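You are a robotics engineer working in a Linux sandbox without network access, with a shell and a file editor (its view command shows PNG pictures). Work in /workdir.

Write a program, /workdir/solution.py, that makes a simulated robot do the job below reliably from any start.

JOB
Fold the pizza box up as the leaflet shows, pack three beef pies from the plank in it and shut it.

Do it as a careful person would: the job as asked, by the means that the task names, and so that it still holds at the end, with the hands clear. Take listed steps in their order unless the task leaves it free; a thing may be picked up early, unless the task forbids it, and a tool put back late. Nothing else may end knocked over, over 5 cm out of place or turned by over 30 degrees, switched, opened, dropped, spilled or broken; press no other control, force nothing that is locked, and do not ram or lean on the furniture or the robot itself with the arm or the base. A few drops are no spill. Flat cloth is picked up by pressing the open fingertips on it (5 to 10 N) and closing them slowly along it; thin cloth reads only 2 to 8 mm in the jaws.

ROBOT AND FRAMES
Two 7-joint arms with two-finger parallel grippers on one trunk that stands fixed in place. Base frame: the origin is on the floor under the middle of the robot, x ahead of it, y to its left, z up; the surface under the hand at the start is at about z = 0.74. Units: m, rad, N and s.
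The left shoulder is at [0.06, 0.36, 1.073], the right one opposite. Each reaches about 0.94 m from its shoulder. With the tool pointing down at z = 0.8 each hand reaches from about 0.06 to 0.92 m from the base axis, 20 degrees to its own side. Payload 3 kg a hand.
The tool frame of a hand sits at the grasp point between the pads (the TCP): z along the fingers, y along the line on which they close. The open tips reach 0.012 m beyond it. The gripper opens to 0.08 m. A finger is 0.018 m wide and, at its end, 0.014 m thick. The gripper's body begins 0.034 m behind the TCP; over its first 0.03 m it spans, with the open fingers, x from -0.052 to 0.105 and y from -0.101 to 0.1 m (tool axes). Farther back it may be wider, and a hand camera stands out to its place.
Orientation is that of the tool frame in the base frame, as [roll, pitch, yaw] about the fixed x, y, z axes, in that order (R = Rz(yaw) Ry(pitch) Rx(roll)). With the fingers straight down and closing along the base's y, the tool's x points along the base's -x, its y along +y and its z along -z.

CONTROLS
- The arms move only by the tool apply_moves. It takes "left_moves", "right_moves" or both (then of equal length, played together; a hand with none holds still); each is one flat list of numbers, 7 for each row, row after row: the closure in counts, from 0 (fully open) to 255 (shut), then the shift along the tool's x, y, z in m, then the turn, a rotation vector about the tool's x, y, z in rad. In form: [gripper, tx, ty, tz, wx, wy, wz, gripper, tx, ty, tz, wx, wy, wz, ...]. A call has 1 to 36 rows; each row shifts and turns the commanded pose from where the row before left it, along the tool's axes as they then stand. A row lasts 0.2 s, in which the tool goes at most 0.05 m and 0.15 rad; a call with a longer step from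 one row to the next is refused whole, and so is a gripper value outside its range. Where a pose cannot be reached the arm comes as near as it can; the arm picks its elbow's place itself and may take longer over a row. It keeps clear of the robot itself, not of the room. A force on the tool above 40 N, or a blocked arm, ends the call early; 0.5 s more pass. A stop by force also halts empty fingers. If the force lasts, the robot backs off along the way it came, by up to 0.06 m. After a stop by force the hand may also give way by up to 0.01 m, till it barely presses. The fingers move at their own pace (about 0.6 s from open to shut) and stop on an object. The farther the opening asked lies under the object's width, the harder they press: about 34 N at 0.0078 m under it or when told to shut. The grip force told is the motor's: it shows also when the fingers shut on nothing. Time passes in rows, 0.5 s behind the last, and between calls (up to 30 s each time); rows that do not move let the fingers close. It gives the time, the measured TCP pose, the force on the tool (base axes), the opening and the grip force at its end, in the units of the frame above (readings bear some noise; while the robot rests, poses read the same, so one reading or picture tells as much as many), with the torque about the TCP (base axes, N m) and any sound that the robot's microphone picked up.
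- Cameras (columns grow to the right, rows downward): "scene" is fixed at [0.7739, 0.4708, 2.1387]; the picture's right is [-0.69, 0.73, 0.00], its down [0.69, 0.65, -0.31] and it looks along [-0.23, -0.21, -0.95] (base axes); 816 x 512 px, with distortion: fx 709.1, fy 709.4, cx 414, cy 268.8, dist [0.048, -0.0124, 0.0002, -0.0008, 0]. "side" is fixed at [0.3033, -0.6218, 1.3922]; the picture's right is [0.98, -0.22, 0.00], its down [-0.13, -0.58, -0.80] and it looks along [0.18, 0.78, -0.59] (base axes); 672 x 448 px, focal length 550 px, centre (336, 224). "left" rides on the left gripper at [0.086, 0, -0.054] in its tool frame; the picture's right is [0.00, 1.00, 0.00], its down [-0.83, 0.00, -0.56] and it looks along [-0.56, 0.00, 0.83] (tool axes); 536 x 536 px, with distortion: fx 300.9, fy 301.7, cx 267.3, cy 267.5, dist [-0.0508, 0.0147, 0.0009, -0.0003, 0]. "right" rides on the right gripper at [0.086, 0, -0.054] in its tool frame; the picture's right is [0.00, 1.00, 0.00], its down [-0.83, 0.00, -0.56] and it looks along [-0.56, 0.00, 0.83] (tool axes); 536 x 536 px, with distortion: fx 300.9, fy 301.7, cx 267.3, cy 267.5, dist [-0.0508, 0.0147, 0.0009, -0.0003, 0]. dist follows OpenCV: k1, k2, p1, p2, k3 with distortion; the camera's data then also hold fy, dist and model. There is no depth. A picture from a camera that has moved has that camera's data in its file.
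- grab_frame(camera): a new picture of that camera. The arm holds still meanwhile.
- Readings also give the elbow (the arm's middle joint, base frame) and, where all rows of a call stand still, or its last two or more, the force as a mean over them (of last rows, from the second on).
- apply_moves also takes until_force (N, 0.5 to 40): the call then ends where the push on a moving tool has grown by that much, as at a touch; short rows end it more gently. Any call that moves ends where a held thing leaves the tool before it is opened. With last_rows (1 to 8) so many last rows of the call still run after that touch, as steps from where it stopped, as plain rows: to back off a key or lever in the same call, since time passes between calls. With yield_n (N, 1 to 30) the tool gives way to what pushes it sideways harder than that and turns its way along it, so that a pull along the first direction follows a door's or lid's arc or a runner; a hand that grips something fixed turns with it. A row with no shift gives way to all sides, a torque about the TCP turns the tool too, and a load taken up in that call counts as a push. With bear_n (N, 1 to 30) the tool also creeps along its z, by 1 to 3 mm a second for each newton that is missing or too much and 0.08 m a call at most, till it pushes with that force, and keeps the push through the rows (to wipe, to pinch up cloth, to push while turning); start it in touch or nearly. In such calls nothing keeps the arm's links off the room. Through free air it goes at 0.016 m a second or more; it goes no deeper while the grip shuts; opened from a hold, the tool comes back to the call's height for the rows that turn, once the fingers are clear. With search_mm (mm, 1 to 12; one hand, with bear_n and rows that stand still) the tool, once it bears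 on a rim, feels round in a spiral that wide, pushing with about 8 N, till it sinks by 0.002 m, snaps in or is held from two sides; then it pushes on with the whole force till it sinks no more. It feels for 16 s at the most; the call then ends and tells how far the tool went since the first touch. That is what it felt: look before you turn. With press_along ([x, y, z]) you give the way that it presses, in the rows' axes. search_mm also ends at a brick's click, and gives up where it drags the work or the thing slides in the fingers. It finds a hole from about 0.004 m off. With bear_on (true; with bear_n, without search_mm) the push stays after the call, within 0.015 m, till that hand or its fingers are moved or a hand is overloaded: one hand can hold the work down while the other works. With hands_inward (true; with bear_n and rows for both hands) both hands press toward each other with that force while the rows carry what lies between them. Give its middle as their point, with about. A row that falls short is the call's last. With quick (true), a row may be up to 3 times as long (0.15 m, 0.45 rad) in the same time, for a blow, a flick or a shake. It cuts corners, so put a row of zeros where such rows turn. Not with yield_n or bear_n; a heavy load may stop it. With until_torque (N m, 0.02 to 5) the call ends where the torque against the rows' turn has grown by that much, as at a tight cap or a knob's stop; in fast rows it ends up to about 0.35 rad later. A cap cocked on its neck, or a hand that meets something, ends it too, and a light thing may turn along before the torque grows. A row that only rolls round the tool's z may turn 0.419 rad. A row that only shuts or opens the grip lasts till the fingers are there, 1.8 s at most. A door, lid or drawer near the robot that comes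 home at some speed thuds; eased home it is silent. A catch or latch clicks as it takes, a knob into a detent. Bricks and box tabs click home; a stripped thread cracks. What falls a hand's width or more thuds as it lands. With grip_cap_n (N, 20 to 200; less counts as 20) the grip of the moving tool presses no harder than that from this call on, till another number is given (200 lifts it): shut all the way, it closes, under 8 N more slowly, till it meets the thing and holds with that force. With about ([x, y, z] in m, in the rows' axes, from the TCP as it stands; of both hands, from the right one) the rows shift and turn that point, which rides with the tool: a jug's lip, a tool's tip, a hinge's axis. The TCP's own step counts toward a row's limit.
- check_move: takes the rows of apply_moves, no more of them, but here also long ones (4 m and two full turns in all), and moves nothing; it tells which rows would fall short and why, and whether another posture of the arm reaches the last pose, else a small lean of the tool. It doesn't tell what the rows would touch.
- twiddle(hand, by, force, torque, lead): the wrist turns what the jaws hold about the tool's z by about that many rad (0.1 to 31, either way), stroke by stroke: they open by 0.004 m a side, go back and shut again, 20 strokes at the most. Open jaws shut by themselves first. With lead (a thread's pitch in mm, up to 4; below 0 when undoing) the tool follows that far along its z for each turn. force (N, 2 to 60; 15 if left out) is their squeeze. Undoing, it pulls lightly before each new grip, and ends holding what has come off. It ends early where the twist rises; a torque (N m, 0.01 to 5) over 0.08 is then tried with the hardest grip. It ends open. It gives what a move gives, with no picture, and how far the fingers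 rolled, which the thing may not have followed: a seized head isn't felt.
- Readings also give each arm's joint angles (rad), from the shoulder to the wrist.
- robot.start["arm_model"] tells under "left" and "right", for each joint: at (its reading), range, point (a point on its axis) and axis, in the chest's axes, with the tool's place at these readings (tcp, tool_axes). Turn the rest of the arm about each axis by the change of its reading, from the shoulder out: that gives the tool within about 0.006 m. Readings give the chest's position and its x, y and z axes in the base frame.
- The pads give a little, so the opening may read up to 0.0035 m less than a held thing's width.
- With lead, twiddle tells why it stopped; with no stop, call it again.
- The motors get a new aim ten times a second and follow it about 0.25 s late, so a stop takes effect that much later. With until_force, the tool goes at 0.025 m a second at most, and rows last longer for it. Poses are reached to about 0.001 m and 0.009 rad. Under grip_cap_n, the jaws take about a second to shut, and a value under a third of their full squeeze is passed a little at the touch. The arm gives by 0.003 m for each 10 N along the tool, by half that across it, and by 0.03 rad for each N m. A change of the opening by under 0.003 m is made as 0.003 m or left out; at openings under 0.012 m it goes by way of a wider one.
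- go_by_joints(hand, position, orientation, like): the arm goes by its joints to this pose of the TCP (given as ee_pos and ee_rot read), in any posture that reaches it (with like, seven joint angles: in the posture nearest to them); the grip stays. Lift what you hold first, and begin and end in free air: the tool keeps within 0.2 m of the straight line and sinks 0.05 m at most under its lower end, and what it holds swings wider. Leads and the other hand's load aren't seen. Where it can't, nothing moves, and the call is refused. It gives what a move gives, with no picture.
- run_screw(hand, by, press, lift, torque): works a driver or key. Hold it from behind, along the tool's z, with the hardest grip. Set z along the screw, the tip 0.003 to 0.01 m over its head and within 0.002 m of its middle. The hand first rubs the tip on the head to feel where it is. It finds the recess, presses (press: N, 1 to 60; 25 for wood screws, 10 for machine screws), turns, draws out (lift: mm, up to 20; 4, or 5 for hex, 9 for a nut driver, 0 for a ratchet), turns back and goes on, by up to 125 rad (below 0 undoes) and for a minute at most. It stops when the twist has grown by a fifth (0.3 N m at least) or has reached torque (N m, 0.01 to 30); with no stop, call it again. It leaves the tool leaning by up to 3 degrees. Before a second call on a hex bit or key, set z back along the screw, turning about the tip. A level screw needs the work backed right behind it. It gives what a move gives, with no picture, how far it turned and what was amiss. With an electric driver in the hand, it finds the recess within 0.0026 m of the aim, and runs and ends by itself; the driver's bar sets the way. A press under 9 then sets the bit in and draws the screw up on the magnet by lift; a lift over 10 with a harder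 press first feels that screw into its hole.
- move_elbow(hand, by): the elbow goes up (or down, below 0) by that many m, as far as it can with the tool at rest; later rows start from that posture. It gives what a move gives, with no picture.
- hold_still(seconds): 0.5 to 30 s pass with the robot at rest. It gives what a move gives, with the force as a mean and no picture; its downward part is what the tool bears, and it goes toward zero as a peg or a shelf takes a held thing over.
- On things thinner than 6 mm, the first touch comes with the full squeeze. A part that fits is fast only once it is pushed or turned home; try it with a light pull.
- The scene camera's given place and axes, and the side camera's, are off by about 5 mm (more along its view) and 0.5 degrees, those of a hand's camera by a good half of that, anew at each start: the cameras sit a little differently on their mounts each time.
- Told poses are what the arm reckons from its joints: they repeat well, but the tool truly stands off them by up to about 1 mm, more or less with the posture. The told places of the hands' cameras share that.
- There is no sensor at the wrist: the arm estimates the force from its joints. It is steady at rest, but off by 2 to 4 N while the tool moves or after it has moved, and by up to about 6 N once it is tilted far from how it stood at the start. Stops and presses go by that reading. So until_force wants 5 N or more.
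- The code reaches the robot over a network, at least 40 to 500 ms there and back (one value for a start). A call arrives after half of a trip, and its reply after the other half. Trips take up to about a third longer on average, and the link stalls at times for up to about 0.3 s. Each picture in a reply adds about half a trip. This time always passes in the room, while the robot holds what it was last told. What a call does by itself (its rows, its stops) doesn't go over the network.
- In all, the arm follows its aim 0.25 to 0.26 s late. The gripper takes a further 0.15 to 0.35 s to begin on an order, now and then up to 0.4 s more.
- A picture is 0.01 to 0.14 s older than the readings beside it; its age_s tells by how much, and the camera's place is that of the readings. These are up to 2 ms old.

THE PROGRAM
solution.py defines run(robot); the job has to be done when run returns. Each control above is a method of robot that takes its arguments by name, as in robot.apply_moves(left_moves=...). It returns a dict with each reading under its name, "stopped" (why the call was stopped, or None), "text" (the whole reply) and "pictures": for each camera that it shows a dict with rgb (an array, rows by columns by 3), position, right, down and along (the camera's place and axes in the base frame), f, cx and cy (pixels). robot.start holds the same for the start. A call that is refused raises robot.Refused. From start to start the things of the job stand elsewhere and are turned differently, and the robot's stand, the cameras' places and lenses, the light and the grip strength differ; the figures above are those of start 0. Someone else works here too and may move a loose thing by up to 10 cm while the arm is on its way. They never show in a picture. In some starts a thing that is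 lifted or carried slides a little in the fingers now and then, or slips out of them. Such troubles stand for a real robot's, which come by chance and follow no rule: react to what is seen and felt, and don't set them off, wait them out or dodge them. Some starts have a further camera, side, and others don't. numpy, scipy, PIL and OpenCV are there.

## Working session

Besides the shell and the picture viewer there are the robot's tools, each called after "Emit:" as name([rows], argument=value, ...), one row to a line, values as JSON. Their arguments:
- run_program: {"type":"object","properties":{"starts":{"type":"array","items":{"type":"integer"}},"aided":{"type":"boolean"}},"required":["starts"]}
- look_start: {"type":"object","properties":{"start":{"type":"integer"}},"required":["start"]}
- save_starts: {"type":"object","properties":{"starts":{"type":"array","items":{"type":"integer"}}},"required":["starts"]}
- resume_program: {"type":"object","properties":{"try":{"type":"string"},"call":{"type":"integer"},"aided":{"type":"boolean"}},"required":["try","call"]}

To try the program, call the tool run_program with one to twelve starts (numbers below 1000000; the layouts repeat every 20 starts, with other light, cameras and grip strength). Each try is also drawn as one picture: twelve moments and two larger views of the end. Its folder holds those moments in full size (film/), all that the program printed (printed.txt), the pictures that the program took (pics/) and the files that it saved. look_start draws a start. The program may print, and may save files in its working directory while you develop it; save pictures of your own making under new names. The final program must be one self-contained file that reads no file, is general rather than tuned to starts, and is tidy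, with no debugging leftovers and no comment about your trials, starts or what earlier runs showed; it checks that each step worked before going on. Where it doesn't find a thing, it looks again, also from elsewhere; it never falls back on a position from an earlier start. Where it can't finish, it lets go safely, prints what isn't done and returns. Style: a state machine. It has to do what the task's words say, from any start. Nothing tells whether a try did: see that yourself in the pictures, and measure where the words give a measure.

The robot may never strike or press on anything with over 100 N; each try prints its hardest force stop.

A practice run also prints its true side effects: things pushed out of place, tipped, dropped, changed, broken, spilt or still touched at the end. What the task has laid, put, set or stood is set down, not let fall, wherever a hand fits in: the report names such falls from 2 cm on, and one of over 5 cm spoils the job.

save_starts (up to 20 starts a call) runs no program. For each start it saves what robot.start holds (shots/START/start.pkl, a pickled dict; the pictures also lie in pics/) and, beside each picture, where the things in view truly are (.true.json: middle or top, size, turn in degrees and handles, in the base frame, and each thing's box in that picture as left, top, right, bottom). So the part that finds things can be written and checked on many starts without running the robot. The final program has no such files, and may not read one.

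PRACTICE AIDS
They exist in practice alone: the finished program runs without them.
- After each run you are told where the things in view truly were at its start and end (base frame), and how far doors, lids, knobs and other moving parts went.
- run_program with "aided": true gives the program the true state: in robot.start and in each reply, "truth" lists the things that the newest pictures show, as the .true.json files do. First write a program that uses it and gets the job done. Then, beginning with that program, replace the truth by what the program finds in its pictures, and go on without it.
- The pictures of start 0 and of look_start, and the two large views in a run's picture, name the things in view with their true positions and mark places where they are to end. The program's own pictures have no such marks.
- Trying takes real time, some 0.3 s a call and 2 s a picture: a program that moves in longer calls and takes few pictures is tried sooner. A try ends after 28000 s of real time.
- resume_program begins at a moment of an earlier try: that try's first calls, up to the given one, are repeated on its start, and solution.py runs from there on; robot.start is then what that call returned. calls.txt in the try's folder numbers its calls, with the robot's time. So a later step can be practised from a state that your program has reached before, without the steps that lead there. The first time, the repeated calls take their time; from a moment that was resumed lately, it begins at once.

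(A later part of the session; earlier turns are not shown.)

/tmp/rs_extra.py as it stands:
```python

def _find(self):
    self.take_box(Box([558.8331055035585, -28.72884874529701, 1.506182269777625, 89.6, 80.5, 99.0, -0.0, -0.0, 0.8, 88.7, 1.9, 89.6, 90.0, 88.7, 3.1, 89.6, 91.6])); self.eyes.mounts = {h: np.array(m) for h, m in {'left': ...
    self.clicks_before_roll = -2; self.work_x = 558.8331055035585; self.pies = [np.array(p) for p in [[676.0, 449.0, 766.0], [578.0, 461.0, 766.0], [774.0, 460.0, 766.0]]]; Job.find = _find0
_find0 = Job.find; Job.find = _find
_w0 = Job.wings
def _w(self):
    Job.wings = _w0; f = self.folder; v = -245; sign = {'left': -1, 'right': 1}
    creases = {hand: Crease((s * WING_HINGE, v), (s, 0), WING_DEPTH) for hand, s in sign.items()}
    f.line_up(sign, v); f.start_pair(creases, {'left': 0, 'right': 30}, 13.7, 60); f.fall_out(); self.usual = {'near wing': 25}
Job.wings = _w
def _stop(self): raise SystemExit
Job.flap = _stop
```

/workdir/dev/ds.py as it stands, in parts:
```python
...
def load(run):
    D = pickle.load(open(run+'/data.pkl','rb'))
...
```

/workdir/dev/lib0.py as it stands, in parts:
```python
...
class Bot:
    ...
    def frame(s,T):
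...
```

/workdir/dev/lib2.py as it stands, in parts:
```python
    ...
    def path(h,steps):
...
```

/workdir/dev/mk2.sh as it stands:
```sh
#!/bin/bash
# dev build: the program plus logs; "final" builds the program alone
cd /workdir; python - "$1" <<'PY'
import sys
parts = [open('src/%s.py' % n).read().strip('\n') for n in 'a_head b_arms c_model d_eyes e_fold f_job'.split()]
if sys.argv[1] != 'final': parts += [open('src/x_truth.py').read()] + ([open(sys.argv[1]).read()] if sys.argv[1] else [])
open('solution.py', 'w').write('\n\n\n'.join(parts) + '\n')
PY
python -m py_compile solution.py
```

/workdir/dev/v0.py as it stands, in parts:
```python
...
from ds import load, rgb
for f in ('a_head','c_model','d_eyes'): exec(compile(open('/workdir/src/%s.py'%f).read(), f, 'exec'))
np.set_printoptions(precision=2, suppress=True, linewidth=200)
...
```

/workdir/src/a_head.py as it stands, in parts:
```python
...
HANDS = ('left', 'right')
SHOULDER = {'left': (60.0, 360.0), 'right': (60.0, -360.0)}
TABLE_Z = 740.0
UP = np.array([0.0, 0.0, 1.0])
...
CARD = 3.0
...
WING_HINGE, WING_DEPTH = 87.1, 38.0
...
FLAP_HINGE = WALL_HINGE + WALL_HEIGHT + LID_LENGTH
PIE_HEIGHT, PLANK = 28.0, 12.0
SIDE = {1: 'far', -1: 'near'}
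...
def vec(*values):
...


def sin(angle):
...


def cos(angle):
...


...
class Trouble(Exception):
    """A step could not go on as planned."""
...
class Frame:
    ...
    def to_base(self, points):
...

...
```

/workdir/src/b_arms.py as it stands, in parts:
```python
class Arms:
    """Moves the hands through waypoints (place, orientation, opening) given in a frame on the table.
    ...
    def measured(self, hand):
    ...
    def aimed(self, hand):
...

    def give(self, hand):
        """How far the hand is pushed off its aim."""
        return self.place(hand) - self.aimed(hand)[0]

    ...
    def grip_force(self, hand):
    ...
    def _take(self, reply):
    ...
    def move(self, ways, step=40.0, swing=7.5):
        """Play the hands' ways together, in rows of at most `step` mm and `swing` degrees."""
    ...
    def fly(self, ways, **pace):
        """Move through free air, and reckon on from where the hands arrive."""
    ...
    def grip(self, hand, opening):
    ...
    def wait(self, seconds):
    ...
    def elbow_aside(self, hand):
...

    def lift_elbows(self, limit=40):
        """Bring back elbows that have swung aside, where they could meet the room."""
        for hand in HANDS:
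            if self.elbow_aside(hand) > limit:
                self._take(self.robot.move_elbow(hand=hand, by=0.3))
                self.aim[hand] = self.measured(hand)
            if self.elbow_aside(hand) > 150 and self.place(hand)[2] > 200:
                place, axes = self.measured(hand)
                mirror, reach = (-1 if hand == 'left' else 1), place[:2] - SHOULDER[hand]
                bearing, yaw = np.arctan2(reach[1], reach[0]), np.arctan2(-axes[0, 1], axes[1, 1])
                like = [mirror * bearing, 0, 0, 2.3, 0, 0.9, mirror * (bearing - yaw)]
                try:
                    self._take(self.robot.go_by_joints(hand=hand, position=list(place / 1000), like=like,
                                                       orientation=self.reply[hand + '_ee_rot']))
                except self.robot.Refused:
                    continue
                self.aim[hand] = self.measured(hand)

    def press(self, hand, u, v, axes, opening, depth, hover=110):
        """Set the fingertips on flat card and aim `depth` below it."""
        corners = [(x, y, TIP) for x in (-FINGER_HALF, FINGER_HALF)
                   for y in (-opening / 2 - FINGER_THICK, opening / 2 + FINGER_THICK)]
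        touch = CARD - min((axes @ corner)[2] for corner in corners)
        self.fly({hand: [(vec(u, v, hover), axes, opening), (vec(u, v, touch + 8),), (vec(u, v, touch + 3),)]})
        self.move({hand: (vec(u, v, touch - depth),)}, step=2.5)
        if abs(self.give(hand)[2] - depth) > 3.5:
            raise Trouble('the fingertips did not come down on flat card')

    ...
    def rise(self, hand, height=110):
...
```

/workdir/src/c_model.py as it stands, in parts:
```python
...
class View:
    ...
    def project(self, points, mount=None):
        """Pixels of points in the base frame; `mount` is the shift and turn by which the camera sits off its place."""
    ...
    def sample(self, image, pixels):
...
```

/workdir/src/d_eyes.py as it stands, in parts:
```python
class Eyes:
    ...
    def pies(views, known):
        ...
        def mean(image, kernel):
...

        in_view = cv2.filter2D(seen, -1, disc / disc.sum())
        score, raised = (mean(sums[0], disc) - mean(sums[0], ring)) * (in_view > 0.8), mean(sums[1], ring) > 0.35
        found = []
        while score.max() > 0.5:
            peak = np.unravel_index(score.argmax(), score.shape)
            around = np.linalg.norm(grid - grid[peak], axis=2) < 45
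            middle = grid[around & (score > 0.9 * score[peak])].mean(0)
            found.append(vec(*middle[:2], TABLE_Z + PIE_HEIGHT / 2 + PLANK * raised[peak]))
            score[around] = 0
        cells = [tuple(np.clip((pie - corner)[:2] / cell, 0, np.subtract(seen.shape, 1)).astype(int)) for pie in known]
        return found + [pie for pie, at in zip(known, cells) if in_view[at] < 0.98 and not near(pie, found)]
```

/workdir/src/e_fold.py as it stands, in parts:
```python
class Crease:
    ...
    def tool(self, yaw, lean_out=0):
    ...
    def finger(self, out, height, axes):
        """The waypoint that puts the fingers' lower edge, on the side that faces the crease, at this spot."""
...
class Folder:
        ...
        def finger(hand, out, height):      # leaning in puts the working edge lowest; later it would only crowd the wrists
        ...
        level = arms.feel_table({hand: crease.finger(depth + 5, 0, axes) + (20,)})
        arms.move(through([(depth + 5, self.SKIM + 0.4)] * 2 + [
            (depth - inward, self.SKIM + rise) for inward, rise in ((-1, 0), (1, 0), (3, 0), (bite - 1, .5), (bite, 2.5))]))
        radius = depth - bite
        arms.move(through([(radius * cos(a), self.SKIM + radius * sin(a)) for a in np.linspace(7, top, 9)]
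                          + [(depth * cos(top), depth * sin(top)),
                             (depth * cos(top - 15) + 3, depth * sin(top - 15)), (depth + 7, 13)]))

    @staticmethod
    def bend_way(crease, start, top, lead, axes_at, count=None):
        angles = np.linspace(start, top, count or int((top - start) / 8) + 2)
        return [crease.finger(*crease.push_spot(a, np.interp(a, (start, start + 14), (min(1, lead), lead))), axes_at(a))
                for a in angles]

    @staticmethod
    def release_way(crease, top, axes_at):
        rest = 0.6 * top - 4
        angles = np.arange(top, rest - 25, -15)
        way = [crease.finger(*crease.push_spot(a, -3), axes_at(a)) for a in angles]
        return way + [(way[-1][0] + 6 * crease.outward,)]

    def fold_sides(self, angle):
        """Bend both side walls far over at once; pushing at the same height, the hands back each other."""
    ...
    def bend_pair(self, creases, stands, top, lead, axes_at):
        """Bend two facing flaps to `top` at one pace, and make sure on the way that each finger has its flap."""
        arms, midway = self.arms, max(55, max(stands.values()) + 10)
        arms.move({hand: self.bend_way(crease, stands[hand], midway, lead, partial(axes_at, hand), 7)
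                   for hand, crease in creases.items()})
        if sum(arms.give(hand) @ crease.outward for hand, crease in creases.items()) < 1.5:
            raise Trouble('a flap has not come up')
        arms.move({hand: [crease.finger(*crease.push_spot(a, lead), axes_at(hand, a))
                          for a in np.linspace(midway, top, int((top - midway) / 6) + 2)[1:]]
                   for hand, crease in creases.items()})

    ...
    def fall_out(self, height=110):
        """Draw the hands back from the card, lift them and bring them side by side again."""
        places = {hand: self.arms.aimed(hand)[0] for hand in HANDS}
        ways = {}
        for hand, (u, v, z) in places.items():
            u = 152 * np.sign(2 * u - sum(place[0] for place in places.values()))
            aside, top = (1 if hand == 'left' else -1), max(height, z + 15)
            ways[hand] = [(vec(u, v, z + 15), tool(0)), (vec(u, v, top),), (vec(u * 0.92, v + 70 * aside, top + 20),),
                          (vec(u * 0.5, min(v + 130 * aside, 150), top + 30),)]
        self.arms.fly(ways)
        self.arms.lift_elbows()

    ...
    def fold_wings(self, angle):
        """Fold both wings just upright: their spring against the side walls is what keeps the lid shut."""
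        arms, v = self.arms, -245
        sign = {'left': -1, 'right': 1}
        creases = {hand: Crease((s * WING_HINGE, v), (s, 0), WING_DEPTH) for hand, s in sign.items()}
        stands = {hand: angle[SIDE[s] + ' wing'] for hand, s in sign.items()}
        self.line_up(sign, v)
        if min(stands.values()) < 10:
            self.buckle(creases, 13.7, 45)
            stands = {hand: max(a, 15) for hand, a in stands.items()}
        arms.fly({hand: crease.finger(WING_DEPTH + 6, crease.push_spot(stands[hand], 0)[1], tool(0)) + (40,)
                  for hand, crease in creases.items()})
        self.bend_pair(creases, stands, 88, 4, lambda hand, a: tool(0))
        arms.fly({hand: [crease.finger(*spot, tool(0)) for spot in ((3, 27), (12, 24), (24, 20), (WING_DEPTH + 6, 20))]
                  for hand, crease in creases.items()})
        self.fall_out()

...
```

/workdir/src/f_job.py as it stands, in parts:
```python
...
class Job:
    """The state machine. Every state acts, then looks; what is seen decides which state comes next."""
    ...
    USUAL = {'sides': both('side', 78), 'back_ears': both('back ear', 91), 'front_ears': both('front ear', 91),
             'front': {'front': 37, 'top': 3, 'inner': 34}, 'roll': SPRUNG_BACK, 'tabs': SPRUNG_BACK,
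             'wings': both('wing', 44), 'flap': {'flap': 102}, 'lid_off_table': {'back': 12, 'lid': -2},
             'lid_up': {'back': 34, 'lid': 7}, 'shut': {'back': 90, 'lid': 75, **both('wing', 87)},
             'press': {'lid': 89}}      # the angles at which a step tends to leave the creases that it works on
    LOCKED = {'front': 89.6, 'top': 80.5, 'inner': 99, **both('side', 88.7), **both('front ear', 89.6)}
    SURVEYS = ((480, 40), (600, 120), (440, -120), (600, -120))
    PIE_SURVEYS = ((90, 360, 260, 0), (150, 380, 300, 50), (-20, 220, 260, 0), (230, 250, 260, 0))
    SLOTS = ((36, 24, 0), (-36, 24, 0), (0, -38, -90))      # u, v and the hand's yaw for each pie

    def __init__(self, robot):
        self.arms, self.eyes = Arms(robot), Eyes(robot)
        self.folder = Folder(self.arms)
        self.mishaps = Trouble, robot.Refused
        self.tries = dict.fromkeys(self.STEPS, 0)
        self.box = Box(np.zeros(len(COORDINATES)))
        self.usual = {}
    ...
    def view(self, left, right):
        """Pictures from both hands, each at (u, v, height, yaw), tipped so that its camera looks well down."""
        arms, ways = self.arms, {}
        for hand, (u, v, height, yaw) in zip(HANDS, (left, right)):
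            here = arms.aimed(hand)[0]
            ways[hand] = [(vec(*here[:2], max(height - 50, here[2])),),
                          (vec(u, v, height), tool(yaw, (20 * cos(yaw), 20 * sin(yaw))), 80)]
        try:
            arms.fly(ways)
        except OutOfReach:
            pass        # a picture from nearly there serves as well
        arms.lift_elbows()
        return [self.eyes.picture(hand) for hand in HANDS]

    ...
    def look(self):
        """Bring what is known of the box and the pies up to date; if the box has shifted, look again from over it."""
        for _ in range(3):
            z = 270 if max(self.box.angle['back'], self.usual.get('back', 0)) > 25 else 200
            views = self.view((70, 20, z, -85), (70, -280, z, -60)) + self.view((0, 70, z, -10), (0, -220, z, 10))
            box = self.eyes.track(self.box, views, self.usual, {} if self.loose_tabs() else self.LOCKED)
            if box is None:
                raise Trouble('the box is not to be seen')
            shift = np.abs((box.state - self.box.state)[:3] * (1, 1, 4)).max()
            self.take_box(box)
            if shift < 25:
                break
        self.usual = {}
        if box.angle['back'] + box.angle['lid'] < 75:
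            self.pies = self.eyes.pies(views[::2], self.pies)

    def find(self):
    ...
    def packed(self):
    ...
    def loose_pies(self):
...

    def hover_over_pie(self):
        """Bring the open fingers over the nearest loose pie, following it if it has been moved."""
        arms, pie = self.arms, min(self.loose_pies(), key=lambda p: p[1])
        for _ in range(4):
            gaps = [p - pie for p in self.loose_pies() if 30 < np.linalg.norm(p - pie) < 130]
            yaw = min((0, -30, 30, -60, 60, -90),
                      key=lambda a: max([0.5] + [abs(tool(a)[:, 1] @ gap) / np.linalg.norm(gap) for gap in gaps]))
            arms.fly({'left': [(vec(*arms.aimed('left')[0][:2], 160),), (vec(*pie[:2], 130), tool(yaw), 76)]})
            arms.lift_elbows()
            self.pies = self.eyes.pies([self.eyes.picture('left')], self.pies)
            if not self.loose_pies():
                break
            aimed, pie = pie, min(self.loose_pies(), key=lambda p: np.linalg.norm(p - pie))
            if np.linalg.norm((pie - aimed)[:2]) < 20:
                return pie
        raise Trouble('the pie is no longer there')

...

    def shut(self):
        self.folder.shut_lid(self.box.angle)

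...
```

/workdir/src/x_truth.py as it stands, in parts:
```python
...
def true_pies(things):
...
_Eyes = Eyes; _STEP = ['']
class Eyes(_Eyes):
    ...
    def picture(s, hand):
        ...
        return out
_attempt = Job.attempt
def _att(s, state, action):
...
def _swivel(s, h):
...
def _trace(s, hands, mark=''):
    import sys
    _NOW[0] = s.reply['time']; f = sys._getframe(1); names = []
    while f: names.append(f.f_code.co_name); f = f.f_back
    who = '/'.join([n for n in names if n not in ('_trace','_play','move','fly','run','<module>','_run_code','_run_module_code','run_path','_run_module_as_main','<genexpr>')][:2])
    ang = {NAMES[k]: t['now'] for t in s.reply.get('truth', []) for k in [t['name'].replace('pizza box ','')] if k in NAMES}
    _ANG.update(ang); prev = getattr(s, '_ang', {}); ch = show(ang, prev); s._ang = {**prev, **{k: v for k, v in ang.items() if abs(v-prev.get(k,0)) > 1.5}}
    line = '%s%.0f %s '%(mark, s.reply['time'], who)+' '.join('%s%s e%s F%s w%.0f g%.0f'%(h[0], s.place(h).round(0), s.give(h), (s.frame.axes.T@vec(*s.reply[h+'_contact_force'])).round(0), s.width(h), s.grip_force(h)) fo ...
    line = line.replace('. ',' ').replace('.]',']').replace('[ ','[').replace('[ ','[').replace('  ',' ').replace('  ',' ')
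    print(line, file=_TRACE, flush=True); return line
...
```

View /tmp/walls.png

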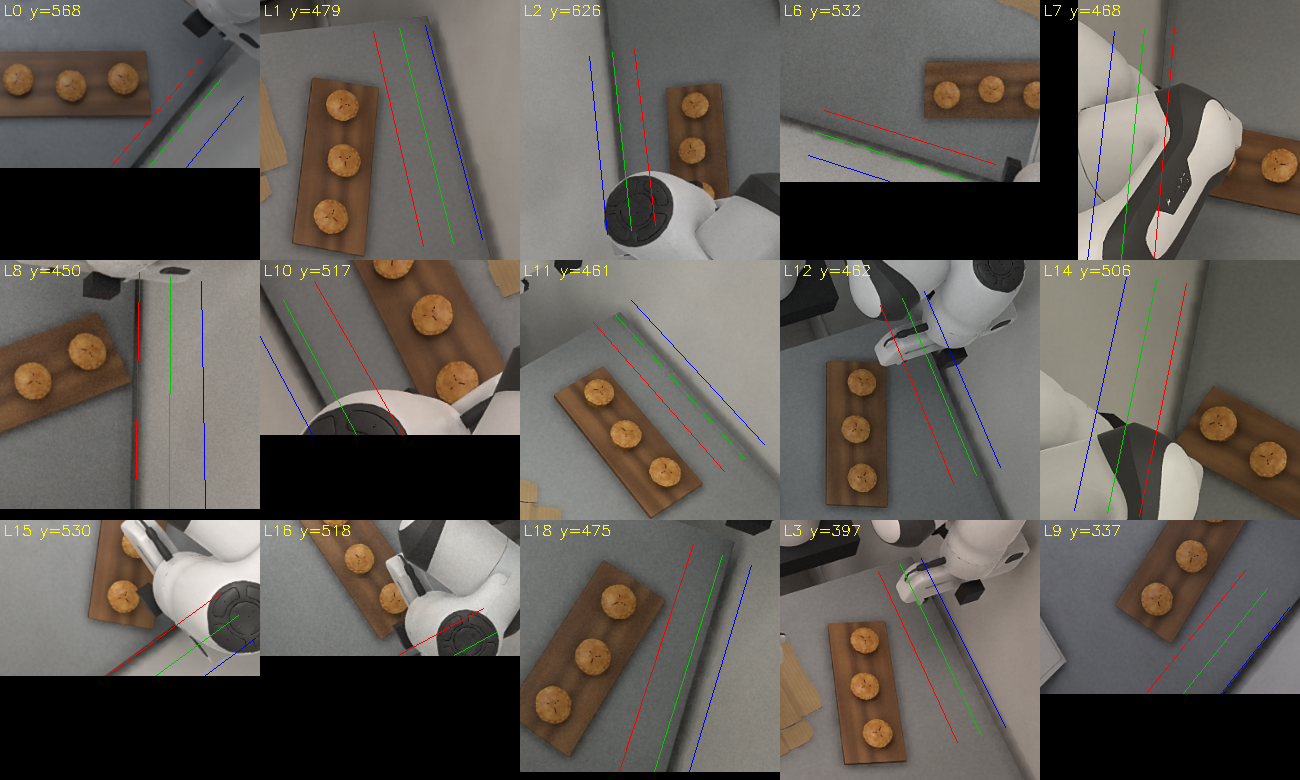

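```bash
cd /workdir; grep -E "view/" runs/088_start28/trace.txt | tail -22 | sed -E 's/ e\[[^]]*\]//g; s/ F\[[^]]*\]//g; s/ w[0-9]+ g[0-9]+//g' | cut -c1-110; echo; for s in 21 22 28 30 31 35; do grep -oE "^[A-Z ]*[0-9]+ [a-z_/]+|y[0-9]+ " runs/088_start$s/trace.txt | paste - - | awk '{y=substr($NF,2); if (y>405) print}' | head -8 | tr '\n' ';'; echo; done
```

```text
275 view/look l[70 21 200] r[70 -280 200] elb 24 -9 y244 
279 view/look l[-0 69 200] r[ 1 -220 199] elb 25 7 y282 
323 view/look l[71 20 201] r[69 -279 200] elb 19 -8 y241 
327 view/look l[0 69 200] r[ 1 -221 199] elb 23 6 y281 
357 view/look l[70 20 200] r[71 -280 200] elb -10 -8 y219 
361 view/look l[0 70 201] r[ 0 -219 200] elb 5 5 y267 
405 view/look l[70 20 201] r[70 -280 201] elb -13 -8 y217 
409 view/look l[0 70 201] r[ 1 -221 200] elb 3 31 y264 
445 view/look l[71 20 200] r[70 -280 200] elb -14 -8 y216 
449 view/look l[-1 70 200] r[ 0 -220 200] elb 3 10 y264 
487 view/look l[71 20 270] r[70 -280 270] elb -5 15 y235 
491 view/look l[-0 70 270] r[ 1 -220 270] elb 8 46 y286 
518 view/look l[71 20 271] r[70 -280 270] elb -26 15 y220 
522 view/look l[-1 69 269] r[ 0 -220 270] elb -2 46 y277 
544 view/look l[71 21 271] r[70 -280 270] elb -25 15 y220 
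548 view/look l[-0 69 270] r[ 0 -220 270] elb -1 45 y278 
574 view/look l[71 21 270] r[69 -280 270] elb -54 16 y200 
580 view/look l[1 69 270] r[-0 -220 271] elb -18 45 y264 
STOP 599 view/look l[29 496 182] r[ 1 -220 284] elb 59 48 y428 
STOP 604 view/find l[-6 408 201] r[-40 -306 298] elb 61 51 y427 
611 view/look l[70 20 271] r[70 -279 270] elb -41 -13 y241 
616 view/look l[0 70 270] r[ 1 -221 269] elb -8 -3 y298 


507 hover_over_pie/pack	y416 ;508 pack/attempt	y427 ;510 pack/attempt	y431 ;512 grip/pack	y431 ;540 pack/attempt	y415 ;542 pack/attempt	y417 ;544 grip/pack	y417 ;546 back_out/let_go	y414 ;
334 feel_table/buckle	y97 ;337 feel_table/buckle	y96 ;339 buckle/fold_wings	y97 ;343 buckle/fold_wings	y98 ;344 fold_wings/wings	y94 ;346 bend_pair/fold_wings	y99 ;349 bend_pair/fold_wings	y80 ;351 fold_wings/wings	y79 ;
370 bend_pair/fold_wings	y59 ;372 fold_wings/wings	y60 ;
394 feel_table/buckle	y96 ;396 feel_table/buckle	y95 ;398 buckle/fold_wings	y95 ;403 buckle/fold_wings	y95 ;404 fold_wings/wings	y93 ;406 bend_pair/fold_wings	y97 ;408 bend_pair/fold_wings	y98 ;410 fold_wings/wings	y96 ;
338 bend_pair/fold_wings	y92 ;339 fold_wings/wings	y90 ;
```

```bash
cd /workdir; cut -c1-200 runs/088_start31/log.txt | grep -v "^ *stopped" | head -40; grep -E "wings|buckle|bend_pair|feel_table" runs/088_start31/trace.txt | sed -n '5,22p' | cut -c1-220
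```

```text
STOP 23 view/find l[31 88 183] e[0 0 0] F[-0 -1 1] w80 g0 r[20 -248 190] e[0 0 0] F[-1 2 -1] w80 g0 elb -15 -6 y239 
     left hand out of reach, approached as far as the arm can: row 14 (row 14: the arm is stretched; short by 0.004 m and 0.105 rad)
calib         t=23 box 671 63 -37.7 
find          t=32 box 671 63 -37.7 nW=3
place         t=81 box 671 63 -37.7 
STOP 115 view/look l[26 59 189] e[0 0 0] F[-1 0 0] w80 g0 r[70 -304 188] e[0 0 0] F[-1 -0 -0] w80 g0 elb -42 -294 y212 
     right hand out of reach, approached as far as the arm can: row 21 (row 21: joint 2, 7 at its end (1 is at the shoulder); short by 0.001 m and 0.07 rad)
STOP 119 view/look l[26 59 190] e[0 0 0] F[0 0 -0] w80 g0 r[69 -302 188] e[0 0 0] F[-1 0 -2] w80 g0 elb -42 -294 y212 
     right hand out of reach, approached as far as the arm can: row 2 (row 2: joint 2, 7 at its end (1 is at the shoulder); short by 0.006 m and 0.122 rad)
place         t=119 box 562 -27 -0.1 top=2 nS=2 nW=0 nFe=2
STOP 125 line_up/fold_sides l[22 70 187] e[0 0 0] F[-1 -0 1] w80 g0 r[60 -292 188] e[0 0 0] F[-1 1 -2] w80 g0 elb -43 -295 y212 
     right hand out of reach, approached as far as the arm can: row 1 (row 1: joint 2, 7 at its end (1 is at the shoulder); short by 0.012 m and 0.122 rad)
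  TROUBLE out of reach
STOP 129 view/look l[29 63 200] e[0 0 0] F[-3 -1 1] w80 g0 r[60 -291 202] e[0 0 0] F[-1 -1 -1] w80 g0 elb -42 -294 y211 
     right hand out of reach, approached as far as the arm can: row 2 (row 2: joint 2, 7 at its end (1 is at the shoulder); short by 0.002 m and 0.105 rad)
sides         t=144 box 562 -27 -0.1 
sides         t=191 box 566 -26 -0.0 fS=84 nS=78 nFe=-0
back_ears     t=240 box 566 -27 0.0 fS=79 fBe=92 nS=72 nBe=91
front_ears    t=292 box 567 -26 -0.0 fFe=97 nS=75 nFe=96
front         t=335 box 568 -28 0.1 front=34 top=11 inner=32
  NOTE t=372 heard: click, click
roll          t=386 box 567 -26 0.6 front=90 top=80 inner=99 fS=89 fFe=90 nS=89 nFe=90
wings         t=419 box 588 -25 -0.6 flap=0 fW=68 nW=20
wings         t=446 box 668 -27 -0.5 fW=80
STOP 452 view/look l[48 28 199] e[0 0 0] F[0 -1 0] w80 g0 r[54 -274 200] e[0 0 0] F[-0 0 -2] w80 g0 elb -28 -15 y182 
     left hand out of reach, approached as far as the arm can: row 10 (row 10: the arm is stretched; short by 0.007 m and 0.052 rad)
wings         t=455 box 668 -27 -0.5 
drag          t=478 box 556 -22 0.5 
  TROUBLE a flap has not come up
wings         t=501 box 631 -23 1.9 
wings         t=510 box 631 -23 1.9 
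drag          t=531 box 555 -21 0.2 
  TROUBLE a flap has not come up
wings         t=554 box 631 -20 0.1 
wings         t=563 box 631 -20 0.2 nW=18
drag          t=584 box 555 -21 0.2 
  TROUBLE a flap has not come up
wings         t=608 box 631 -21 0.1 
wings         t=619 box 631 -21 0.2 
164 bend_pair/fold_sides l[130 1 44] e[4 1.3 3.1] F[9 0 4] w40 g0 r[-129 1 42] e[-3 0.5 0.8] F[-10 -0 2] w40 g0 elb 14 -72 y211 fS=58 nS=50
168 bend_pair/fold_sides l[81 1 37] e[4 0.7 4.5] F[7 -1 9] w40 g0 r[-76 1 36] e[0.3 0.8 1.3] F[-4 1 3] w40 g0 elb 83 -22 y256 nS=132 fS=139 fBe=-3 fFe=-3
305 feel_table/lift_edge l[-0 210 15] e[-0.2 0.9 -0.5] F[-0 -2 2] w20 g0 elb 19 -87 y299 
307 feel_table/lift_edge l[0 210 13] e[0.4 0.6 2.6] F[-1 -0 9] w20 g0 elb 20 -87 y299 
392 line_up/fold_wings l[-148 -225 118] e[1.8 0.2 -1.6] F[-1 1 1] w80 g0 r[150 -265 120] e[-0.3 0.4 0.2] F[-1 0 -3] w80 g0 elb 6 -60 y125 
394 feel_table/buckle l[-139 -245 16] e[-0.5 0.4 0.2] F[0 -2 0] w40 g0 r[139 -246 15] e[0.1 -0.8 -0.7] F[-0 0 -0] w40 g0 elb 11 -65 y96 
396 feel_table/buckle l[-139 -245 13] e[-0.2 -0.2 2.7] F[-3 1 6] w40 g0 r[138 -245 12] e[-0.5 -0.5 2.1] F[-1 -1 3] w40 g0 elb 12 -66 y95 
398 buckle/fold_wings l[-137 -247 13] e[-8.4 -1.8 -4.5] F[-15 0 2] w40 g0 r[133 -246 17] e[4.1 -1 2.3] F[13 0 -2] w40 g0 elb 12 -66 y95 
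403 buckle/fold_wings l[-144 -245 20] e[-2.2 -0.2 -4.5] F[-0 -2 0] w40 g0 r[141 -245 24] e[-0.7 -0.4 0.6] F[-1 1 0] w40 g0 elb 9 -37 y95 nW=13 fW=16
404 fold_wings/wings l[-143 -246 12] e[-2.7 -0.9 -1.9] F[-1 -2 5] w40 g0 r[139 -245 15] e[-1.2 -0.5 0.6] F[-2 2 0] w40 g0 elb 5 -37 y93 
406 bend_pair/fold_wings l[-121 -246 31] e[-5.7 -0.6 -1.8] F[-14 0 3] w40 g0 r[120 -245 38] e[5.3 0.1 5.1] F[9 0 5] w40 g0 elb 6 -37 y97 fW=61 nW=43
408 bend_pair/fold_wings l[-99 -244 35] e[-4 0.8 -5.1] F[-6 -2 -0] w40 g0 r[98 -245 42] e[2.8 -0.2 2.1] F[3 2 1] w40 g0 elb 5 -18 y98 fW=134 nW=41
410 fold_wings/wings l[-142 -244 29] e[-2 1.2 -3.1] F[0 -1 1] w40 g0 r[141 -244 32] e[1 0.6 -0.5] F[-1 1 -1] w40 g0 elb 6 -17 y96 fW=69 nW=21
412 fall_out/fold_wings l[-76 -115 140] e[-0.3 -0.8 0.1] F[-2 -1 1] w40 g0 r[76 -375 141] e[0.3 -0.2 1.4] F[0 1 -2] w40 g0 elb 4 -9 y180 
425 line_up/fold_wings l[-150 -226 119] e[0.3 -1 -1.2] F[-1 -3 -0] w80 g0 r[149 -264 120] e[-0.5 0.6 -0.4] F[-2 -2 -0] w80 g0 elb 6 -12 y126 
426 fold_wings/wings l[-140 -244 17] e[0.2 1.4 -0.3] F[0 -0 1] w40 g0 r[140 -246 37] e[-0.3 -0.9 -0 ] F[-0 -1 -2] w40 g0 elb 6 -14 y96 
429 bend_pair/fold_wings l[-103 -246 40] e[-1.4 -0.8 0.4] F[-5 -1 -1] w40 g0 r[104 -245 40] e[1.2 0.2 0.3] F[4 0 -1] w40 g0 elb -51 -15 y70 fW=128 nW=39
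431 bend_pair/fold_wings l[-97 -246 40] e[-1.6 -0.9 0.1] F[-4 -1 -1] w40 g0 r[95 -244 42] e[0.4 0.5 1.6] F[2 0 -0] w40 g0 elb -49 -2 y71 fW=140 nW=33
```

```bash
cd /workdir; awk '($1=="STOP"?$2:$1)>=590 && ($1=="STOP"?$2:$1)<=612' runs/088_start28/trace.txt | cut -c1-150; grep -B1 -A3 "STOP 595" runs/088_start28/log.txt | cut -c1-300;  awk '($1=="STOP"?$2:$1)>=100 && ($1=="STOP"?$2:$1)<=116' runs/088_start31/trace.txt | cut -c1-170
```

```text
592 hover_over_pie/pack l[30 497 130] e[0.8 -0.9 0.1] F[-3 -5 1] w76 g0 elb -19 44 y361 
STOP 595 pack/attempt l[28 497 105] e[0 0 0] F[-1 -2 -0] w76 g0 elb -58 44 y328 
596 rise/let_go l[29 497 150] e[0.9 -0.2 -0.4] F[-0 -6 -4] w76 g0 elb 13 44 y389 
598 rise/let_go r[ 0 -220 284] e[-0.1 0.1 -0.2] F[-0 -0 0] w80 g0 elb 13 48 y389 
STOP 599 view/look l[29 496 182] e[0 0 0] F[-1 -1 0] w80 g0 r[ 1 -220 284] e[0 0 0] F[0 -0 0] w80 g0 elb 59 48 y428 
STOP 601 rise/let_go l[29 494 184] e[0 0 0] F[-2 -2 0] w76 g0 elb 48 49 y417 
602 rise/let_go r[ 0 -219 299] e[-0.5 0.9 0.2] F[0 -0 -2] w80 g0 elb 48 51 y417 
STOP 604 view/find l[-6 408 201] e[0 0 0] F[-2 -1 -0] w80 g0 r[-40 -306 298] e[0 0 0] F[-0 1 0] w80 g0 elb 61 51 y427 
STOP 606 rise/let_go l[-6 406 205] e[0 0 0] F[-2 -0 -1] w76 g0 elb 53 51 y418 
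607 rise/let_go r[-40 -305 313] e[-0.3 0.2 0.2] F[-1 1 -0] w80 g0 elb 53 54 y418 
611 view/look l[70 20 271] e[-0.4 0.2 0.6] F[-3 -1 -1] w80 g0 r[70 -279 270] e[-0.2 0.7 0.2] F[-0 1 1] w80 g0 elb -41 -13 y241 
pack          t=580 box 442 -47 -0.5 flap=103
STOP 595 pack/attempt l[28 497 105] e[0 0 0] F[-1 -2 -0] w76 g0 elb -58 44 y328 
    stopped in row 3 (left hand): the force on the tool passed its limit at 40 N (the readings are from after the 
  TROUBLE stopped in row 3 (left hand): the force on the tool passed its limit at 40 N (th
STOP 599 view/look l[29 496 182] e[0 0 0] F[-1 -1 0] w80 g0 r[ 1 -220 284] e[0 0 0] F[0 -0 0] w80 g0 elb 59 48 y428 
101 slide/bring_to_work_place l[-178 36 14] e[0.2 0.5 0.4] F[-1 2 -1] w0 g25 r[175 -389 16] e[0.5 -0.1 0.4] F[2 -1 1] w36 g0 elb -35 12 y255 
104 slide/bring_to_work_place l[-194 2 13] e[0.3 0.1 -0.2] F[-1 3 -0] w0 g26 r[197 -389 15] e[0.9 -0.6 -0.2] F[-0 -1 -2] w36 g0 elb -37 8 y245 
106 slide/bring_to_work_place l[-208 -32 14] e[0.4 -0.2 0 ] F[1 0 -0] w0 g26 r[215 -385 16] e[0.2 0.5 1 ] F[-2 -1 0] w36 g0 elb -38 2 y235 
108 slide/bring_to_work_place l[-219 -64 13] e[0.7 0.5 -0.3] F[2 0 1] w0 g26 r[231 -380 16] e[0 0.5 0.9] F[-2 -2 3] w35 g0 elb -38 -5 y227 
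109 slide/bring_to_work_place l[-230 -63 63] e[-0.5 0.3 -0.7] F[-0 0 -1] w0 g26 r[241 -383 65] e[-0 0.2 -0.8] F[-1 0 -0] w36 g0 elb -34 -7 y254 
STOP 115 view/look l[26 59 189] e[0 0 0] F[-1 0 0] w80 g0 r[70 -304 188] e[0 0 0] F[-1 -0 -0] w80 g0 elb -42 -294 y212 
```

```bash
cd /workdir; sed -n 55,76p src/c_model.py; python - <<'EOF'
import pickle
st=pickle.load(open('/workdir/shots/0/start.pkl','rb')); print([k for k in st]); print([(j['range']) for j in st['arm_model']['left']['joints']] if 'joints' in st['arm_model']['left'] else st['arm_model']['left'])
EOF
cat dev/rs.py
```

```text
class View:
    """A picture from a hand's camera, straightened, with its colours taken relative to the grey of the table."""

    FINGER = ((-0.47, 0.24), (-0.33, 0.24), (-0.33, 0.58), (-0.58, 0.62), (-0.66, 0.75), (0, 0.75), (0, 1), (-1, 1),
              (-1, 0.62), (-0.68, 0.46), (-0.64, 0.24))     # where an open finger shows, in focal lengths

    def __init__(self, hand, picture, mount):
        self.hand, self.mount = hand, mount
        self.position = 1000 * vec(*picture['position'])
        self.axes = np.array([picture['right'], picture['down'], picture['along']], float)
        self.focal, self.centre = vec(picture['f'], picture.get('fy', picture['f'])), vec(picture['cx'], picture['cy'])
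        matrix = np.vstack([np.c_[np.diag(self.focal), self.centre], (0, 0, 1)])
        rgb = cv2.undistort(np.ascontiguousarray(picture['rgb']), matrix, vec(*picture.get('dist', [0] * 5)))
        red, green, blue = np.log(cv2.GaussianBlur(rgb.astype(np.float32), (0, 0), 0.6) + 2).transpose(2, 0, 1)
        self.clear = np.ones(green.shape, np.uint8)
        for mirror in (1, -1):
            cv2.fillPoly(self.clear, [np.int32(np.array(self.FINGER) * (mirror, 1) * self.focal + self.centre)], 0)
        grey = (np.abs(red - green) < 0.14) & (np.abs(green - blue) < 0.14) & (green > 3.5)
        grey = grey if grey.sum() > 2000 else np.abs(green - blue) <= np.abs(green - blue).min()
        self.yellow = green - blue - np.median((green - blue)[grey])
['stopped', 'text', 'time', 'left_ee_pos', 'left_ee_rot', 'left_contact_force', 'left_ft_torque', 'left_grip_width', 'left_gripper_force', 'left_joint angles', 'left_elbow', 'right_ee_pos', 'right_ee_rot', 'right_contact_force', 'right_ft_torque', 'right_grip_width', 'right_gripper_force', 'right_joint angles', 'right_elbow', 'chest position', 'chest axes', 'pictures', 'arm_model']
{'at': [-0.58853, -0.44262, -0.00401, 2.66337, -0.00157, 0.92206, -0.59062], 'range': [[-2.86234, 2.86234], [-1.72788, 1.72788], [-2.86234, 2.86234], [0.10472, 3.03687], [-2.86234, 2.86234], [-0.57596, 3.12414], [-3.64774, 2.07694]], 'point': [[0.06, 0.36, 0.0], [0.06, 0.36, 0.0], [-0.0526, 0.2849, 0.2855], [0.0092, 0.3265, 0.3209], [0.3045, 0.5248, 0.1542], [0.3045, 0.5248, 0.1542], [0.3775, 0.5737, 0.0471]], 'axis': [[0.0, 0.0, -1.0], [-0.5551, 0.8318, 0.0], [0.3563, 0.2378, -0.9036], [-0.5581, 0.8298, -0.0017], [-0.6612, -0.4435, 0.6051], [-0.5574, 0.8303, -0.0005], [0.0007, 0.0011, 1.0]], 'slides': [False, False, False, False, False, False, False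], 'tcp': [0.3774, 0.5736, -0.0529], 'tool_axes': [[-1.0, -0.0006, 0.0007], [-0.0006, 1.0, -0.0011], [-0.0007, -0.0011, -1.0]]}
"""rs.py RUN TAG[:k] [extra.py] : builds solution.py so that it resumes after the k-th look with that tag; prints the call"""
import sys, pickle, re, subprocess, numpy as np
run = '/workdir/runs/'+sys.argv[1]; tag, _, k = sys.argv[2].partition(':')
D = pickle.load(open(run+'/data.pkl','rb')); idx = [i for i, d in enumerate(D) if d['tag'] == tag][int(k or -1)]; d = D[idx]
grabs = [l for l in open(run+'/calls.txt') if 'grab_frame' in l]; lines = open(run+'/calls.txt').read().splitlines()
call = int(re.match(r'\s*(\d+)', grabs[d['views'][-1]['n']]).group(1))
while 'grab_frame' in [l for l in lines if re.match(r'\s*%d\b'%call, l)][0]: call -= 1
pies = [list(p) for p in D[0]['pies']] if D[0].get('pies') else []
locked = d['angle']['front'] > 85 and d['angle']['inner'] > 90
src = '''
def _find(self):
    self.take_box(Box(%r)); self.eyes.mounts = {h: np.array(m) for h, m in %r.items()}; self.calibrated = True
    self.clicks_before_roll = %r; self.work_x = %r; self.pies = [np.array(p) for p in %r]; Job.find = _find0
_find0 = Job.find; Job.find = _find
''' % ([float(x) for x in d['seen']], {h: [float(x) for x in m] for h, m in d['mounts'].items()}, -2 if locked else None, float(d['seen'][0]), [[float(x) for x in p] for p in pies])
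open('/tmp/rs_extra.py','w').write(src + (open(sys.argv[3]).read() if len(sys.argv) > 3 else ''))
subprocess.run(['/workdir/dev/mk2.sh','/tmp/rs_extra.py']); print('call', call, np.round(d['seen']))
```

```bash
cd /workdir; python - <<'EOF'
import re
def sub(path, old, new):
    s = open(path).read(); assert s.count(old) == 1, (path, old[:60], s.count(old)); open(path, 'w').write(s.replace(old, new))
def cut(path, start, end, new):
    s = open(path).read(); i = s.index(start); j = s.index(end, i); open(path, 'w').write(s[:i] + new + s[j:])
B, D, E, F = 'src/b_arms.py', 'src/d_eyes.py', 'src/e_fold.py', 'src/f_job.py'
sub(B, '''    def give(self, hand):''', '''    def yaw(self, hand):
        axes = self.aimed(hand)[1]
        return np.degrees(np.arctan2(-axes[0, 1], axes[1, 1]))

    def give(self, hand):''')
cut(B, '    def lift_elbows(self', '    def press(self', '''    def lift_elbows(self, limit=40):
        """Bring back elbows that have swung aside, where they could meet the room."""
        for hand in HANDS:
            if self.elbow_aside(hand) > limit:
                self._take(self.robot.move_elbow(hand=hand, by=0.3))
                self.aim[hand] = self.measured(hand)

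    def untwist(self, hand):
        """High in free air, take out of the arm the twist that builds up as it moves and would swing the elbow."""
        if abs(self.reply[hand + '_joint angles'][2]) < 0.3 or self.place(hand)[2] < 180:
            return
        place = self.measured(hand)[0]
        mirror, reach = (-1 if hand == 'left' else 1), place[:2] - SHOULDER[hand]
        bearing, yaw = np.arctan2(reach[1], reach[0]), np.radians(self.yaw(hand) + self.frame.heading)
        try:
            self._take(self.robot.go_by_joints(
                hand=hand, position=list(place / 1000), orientation=self.reply[hand + '_ee_rot'],
                like=[mirror * bearing, 0, 0, 2.3, 0, 0.9, mirror * (bearing - yaw)]))
        except self.robot.Refused:
            return
        self.aim[hand] = self.measured(hand)

''')
cut(F, '        arms, ways = self.arms, {}\n', '        try:\n            arms.fly(ways)', '''        arms, ways = self.arms, {}
        for hand, (u, v, height, yaw) in zip(HANDS, (left, right)):
            here = arms.aimed(hand)[0]
            lifted = vec(*here[:2], max(height - 50, here[2]))
            ways[hand] = [(lifted,), ((lifted + (u, v, height)) / 2, tool((arms.yaw(hand) + yaw) / 2)),
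                          (vec(u, v, height), tool(yaw, (20 * cos(yaw), 20 * sin(yaw))), 80)]
''')
sub(F, '''            if shift < 25:
                break
        self.usual = {}
''', '''            if shift < 25:
                break
        self.usual = {}
        for hand in HANDS:
            self.arms.untwist(hand)
''')
sub(F, "SLOTS = ((36, 24, 0), (-36, 24, 0), (0, -38, -90))      # u, v and the hand's yaw for each pie",
       "SLOTS = ((-42, 30), (42, 30), (0, -28))")
cut(F, '    def hover_over_pie(self):', '    def shut(self):', '''    def yaw_for(self, pie):
        """A yaw at which the fingers clear the box and the other pies; far left, the hand's thin side faces the wall."""
        others = [other for other in self.loose_pies() if np.linalg.norm(other - pie) > 30]

        def room(yaw):
            tips = [pie[:2] + side * 45 * tool(yaw)[:2, 1] for side in (1, -1)]
            return min([16] + [np.abs(tip).max() - 100 for tip in tips]
                       + [np.linalg.norm(tip - other[:2]) - PIE_RADIUS for tip in tips for other in others])

        best = np.interp(self.box.frame.to_base(pie)[1], (330, 430), (0, 90)) - self.box.frame.heading
        return max((best + change for change in (0, -20, 20, -40, -60, -90)), key=room)

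    def hover_over_pie(self):
        """Bring the open fingers down to just over the nearest loose pie, following it if it is moved meanwhile."""
        arms, pie, low = self.arms, min(self.loose_pies(), key=lambda p: p[1]), False
        for _ in range(8):
            if low:
                arms.fly({'left': [(vec(*pie[:2], 90),), (pie + 36 * UP,)]})
            else:
                arms.fly({'left': [(vec(*arms.aimed('left')[0][:2], 160),), (vec(*pie[:2], 130), tool(self.yaw_for(pie)), 76)]})
            pies = self.eyes.pies([self.eyes.picture('left')], self.pies)
            seen = min(map(self.box.frame.from_base, pies), key=lambda p: np.linalg.norm(p - pie), default=pie + 99)
            in_place = np.linalg.norm((seen - pie)[:2]) < (12 if low else 20)
            if low and in_place:
                return pie
            self.pies, low = pies, in_place
            if not self.loose_pies():
                break
            pie = min(self.loose_pies(), key=lambda p: np.linalg.norm(p - pie))
        raise Trouble('the pie is no longer there')

    def holds_pie(self):
        top = self.arms.measured('left')[0] + (PIE_HEIGHT / 2 - 4) * UP
        return self.eyes.crust_at(self.eyes.picture('left'), top) or self.arms.grip_force('left') > 0.7

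    def pack(self):
        """Take a pie with a grip too light to dent it, and carry it low, so that a slip does it no harm."""
        arms = self.arms
        slot = vec(*max(self.SLOTS, key=lambda slot: min([58] + [np.linalg.norm(p[:2] - slot) for p in self.packed()])))
        pie = self.hover_over_pie()
        hold = pie + 4 * UP
        arms.move({'left': (hold,)}, step=8)
        if arms.give('left')[2] > 2.5:
            raise Trouble('a finger came down on the pie')
        arms.grip('left', 50.5)
        arms.wait(2)
        gate = slot + (pie[:2] - slot) * min(1, 185 / np.linalg.norm(pie[:2] - slot))
        legs = ([(hold + 10 * UP,), (vec(*pie[:2], 65),)], [(vec(*gate, 65), tool(0))],
                [(vec(*gate, 80),), (vec(*slot, 80),)], [(vec(*slot, 48),)])
        try:
            for leg in legs:
                arms.fly({'left': leg}, step=30)
                if not self.holds_pie():
                    break
            else:
                arms.move({'left': [(vec(*slot, 30),), (vec(*slot, 25),), (vec(*slot, CARD + 18),)]}, step=10)
                leg = None
        except Trouble:
            arms.fly({'left': [(vec(*arms.aimed('left')[0][:2], 80),), (vec(*gate, 80), tool(0)), (vec(*gate, 42),)]}, step=25)
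            raise
        finally:
            arms.grip('left', 64)
        arms.rise('left', 120)
        if leg:
            raise Trouble('the pie is not between the fingers')
        self.pies = [p for p in self.pies if np.linalg.norm(p - self.box.frame.to_base(pie)) > 40]

''')
sub('src/a_head.py', 'PIE_HEIGHT, PLANK = 28.0, 12.0', 'PIE_RADIUS, PIE_HEIGHT, PLANK = 28.0, 28.0, 12.0')
sub(D, '''            found.append(vec(*middle[:2], TABLE_Z + PIE_HEIGHT / 2 + PLANK * raised[peak]))
''', '''            ray = middle - np.mean([view.position for view in views], axis=0)
            middle -= ray / ray[2] * PLANK * (not raised[peak])
            found.append(vec(*middle[:2], TABLE_Z + PIE_HEIGHT / 2 + PLANK * raised[peak]))
''')
s = open(D).read().rstrip('\n') + '''

    @staticmethod
    def crust_at(view, point):
        spots = point + np.array([[(x, y, 0) for x in (-10, 0, 10) for y in (-10, 0, 10)]])
        return np.median(view.sample(view.yellow, view.project(spots))) > 0.42
'''
open(D, 'w').write(s)
# wings: end low, as a vice
sub(E, '''        self.bend_pair(creases, stands, 88, 4, lambda hand, a: tool(0))
        arms.fly({hand: [crease.finger(*spot, tool(0)) for spot in ((3, 27), (12, 24), (24, 20), (WING_DEPTH + 6, 20))]
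''', '''        self.bend_pair(creases, stands, 66, 4, lambda hand, a: tool(0))
        arms.move({hand: [crease.finger(*spot, tool(0)) for spot in (     # pushing low, neither finger can bend past upright
            (12, 19), (11, 14), (10, 10), (7, 10), (4, 10), (1, 10), (-1.2, 10))] for hand, crease in creases.items()})
        arms.fly({hand: [crease.finger(*spot, tool(0)) for spot in ((3, 10), (12, 10), (24, 10), (WING_DEPTH + 6, 14))]
''')
sub(E, "arms, midway = self.arms, max(55, max(stands.values()) + 10)", "arms, midway = self.arms, np.clip(max(stands.values()) + 10, 55, top - 3)")
X = 'src/x_truth.py'
sub(X, "' elb %.0f %.0f y%.0f '%(_swivel(s,'left'), _swivel(s,'right'), 1000*s.reply['left_elbow'][1])",
       "' elb %.0f %.0f y%.0f q3 %.1f %.1f '%(_swivel(s,'left'), _swivel(s,'right'), 1000*s.reply['left_elbow'][1], s.reply['left_joint angles'][2], s.reply['right_joint angles'][2])")
sub(X, "_attempt = Job.attempt", '''    def crust_at(s, view, point):
        spots = point + np.array([[(x, y, 0) for x in (-10, 0, 10) for y in (-10, 0, 10)]])
        T = true_pies(view.raw['truth'])
        print('   crust', np.sort(view.sample(view.yellow, view.project(spots))[0])[::4]*100, 'true-top', min([p-point+14*UP for p in T], key=np.linalg.norm, default=None), file=_TRACE)
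        return _Eyes.crust_at(view, point)
_untwist0 = Arms.untwist
def _untwist(s, hand):
    t, q = s.reply['time'], s.reply[hand+'_joint angles'][2]; _untwist0(s, hand)
    if s.reply['time'] > t: print('   untwist', hand, '%.1f -> %.1f in %.1f s'%(q, s.reply[hand+'_joint angles'][2], s.reply['time']-t), s.reply['stopped'], file=_TRACE)
Arms.untwist = _untwist
_attempt = Job.attempt''')
EOF
python dev/rs.py 088_start28 lid_up
```

```text
call 213 [442. -47.  -0.  90.  80.  99.  34.   8. 106.  89.  43.  90.  88.  89.
  42.  90.  91.]
```

```bash
cd /workdir; cat > dev/ed.py <<'EOF'
def sub(path, old, new):
    s = open(path).read(); assert s.count(old) == 1, (path, old[:60], s.count(old)); open(path, 'w').write(s.replace(old, new))
def cut(path, start, end, new):
    s = open(path).read(); i = s.index(start); j = s.index(end, i); open(path, 'w').write(s[:i] + new + s[j:])
A, B, C, D, E, F, X = ['/workdir/src/%s.py' % n for n in 'a_head b_arms c_model d_eyes e_fold f_job x_truth'.split()]
EOF
python - <<'EOF'
import sys; sys.path.insert(0,'dev'); from ed import *
cut(F, '    def pack(self):', '    def shut(self):', '''    def carry(self, pie, slot):
        """Carry the pie low, so that a slip does it no harm; tells whether it has stayed between the fingers."""
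        arms = self.arms
        gate = slot + (pie[:2] - slot) * min(1, 185 / np.linalg.norm(pie[:2] - slot))
        try:
            for leg in ([(pie + 14 * UP,), (vec(*pie[:2], 65),)], [(vec(*gate, 65), tool(0))],
                        [(vec(*gate, 80),), (vec(*slot, 80),)], [(vec(*slot, 48),)]):
                arms.fly({'left': leg}, step=30)
                if not self.holds_pie():
                    return False
        except Trouble:
            arms.fly({'left': [(vec(*arms.aimed('left')[0][:2], 80),), (vec(*gate, 80),), (vec(*gate, 32),)]}, step=25)
            raise
        arms.move({'left': [(vec(*slot, 30),), (vec(*slot, 25),), (vec(*slot, CARD + 18),)]}, step=10)
        return True

    def pack(self):
        arms = self.arms
        slot = vec(*max(self.SLOTS, key=lambda slot: min([58] + [np.linalg.norm(p[:2] - slot) for p in self.packed()])))
        pie = self.hover_over_pie()
        arms.move({'left': (pie + 4 * UP,)}, step=8)
        if arms.give('left')[2] > 2.5:
            raise Trouble('a finger came down on the pie')
        arms.grip('left', 50.5)     # any tighter, and the pie would keep a dent
        arms.wait(2)
        try:
            arrived = self.carry(pie, slot)
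        finally:
            arms.grip('left', 64)
        arms.rise('left', 120)
        if not arrived:
            raise Trouble('the pie is not between the fingers')
        self.pies = [p for p in self.pies if np.linalg.norm(p - self.box.frame.to_base(pie)) > 40]

''')
EOF
python dev/rs.py 088_start28 lid_up
```

```text
call 213 [442. -47.  -0.  90.  80.  99.  34.   8. 106.  89.  43.  90.  88.  89.
  42.  90.  91.]
```

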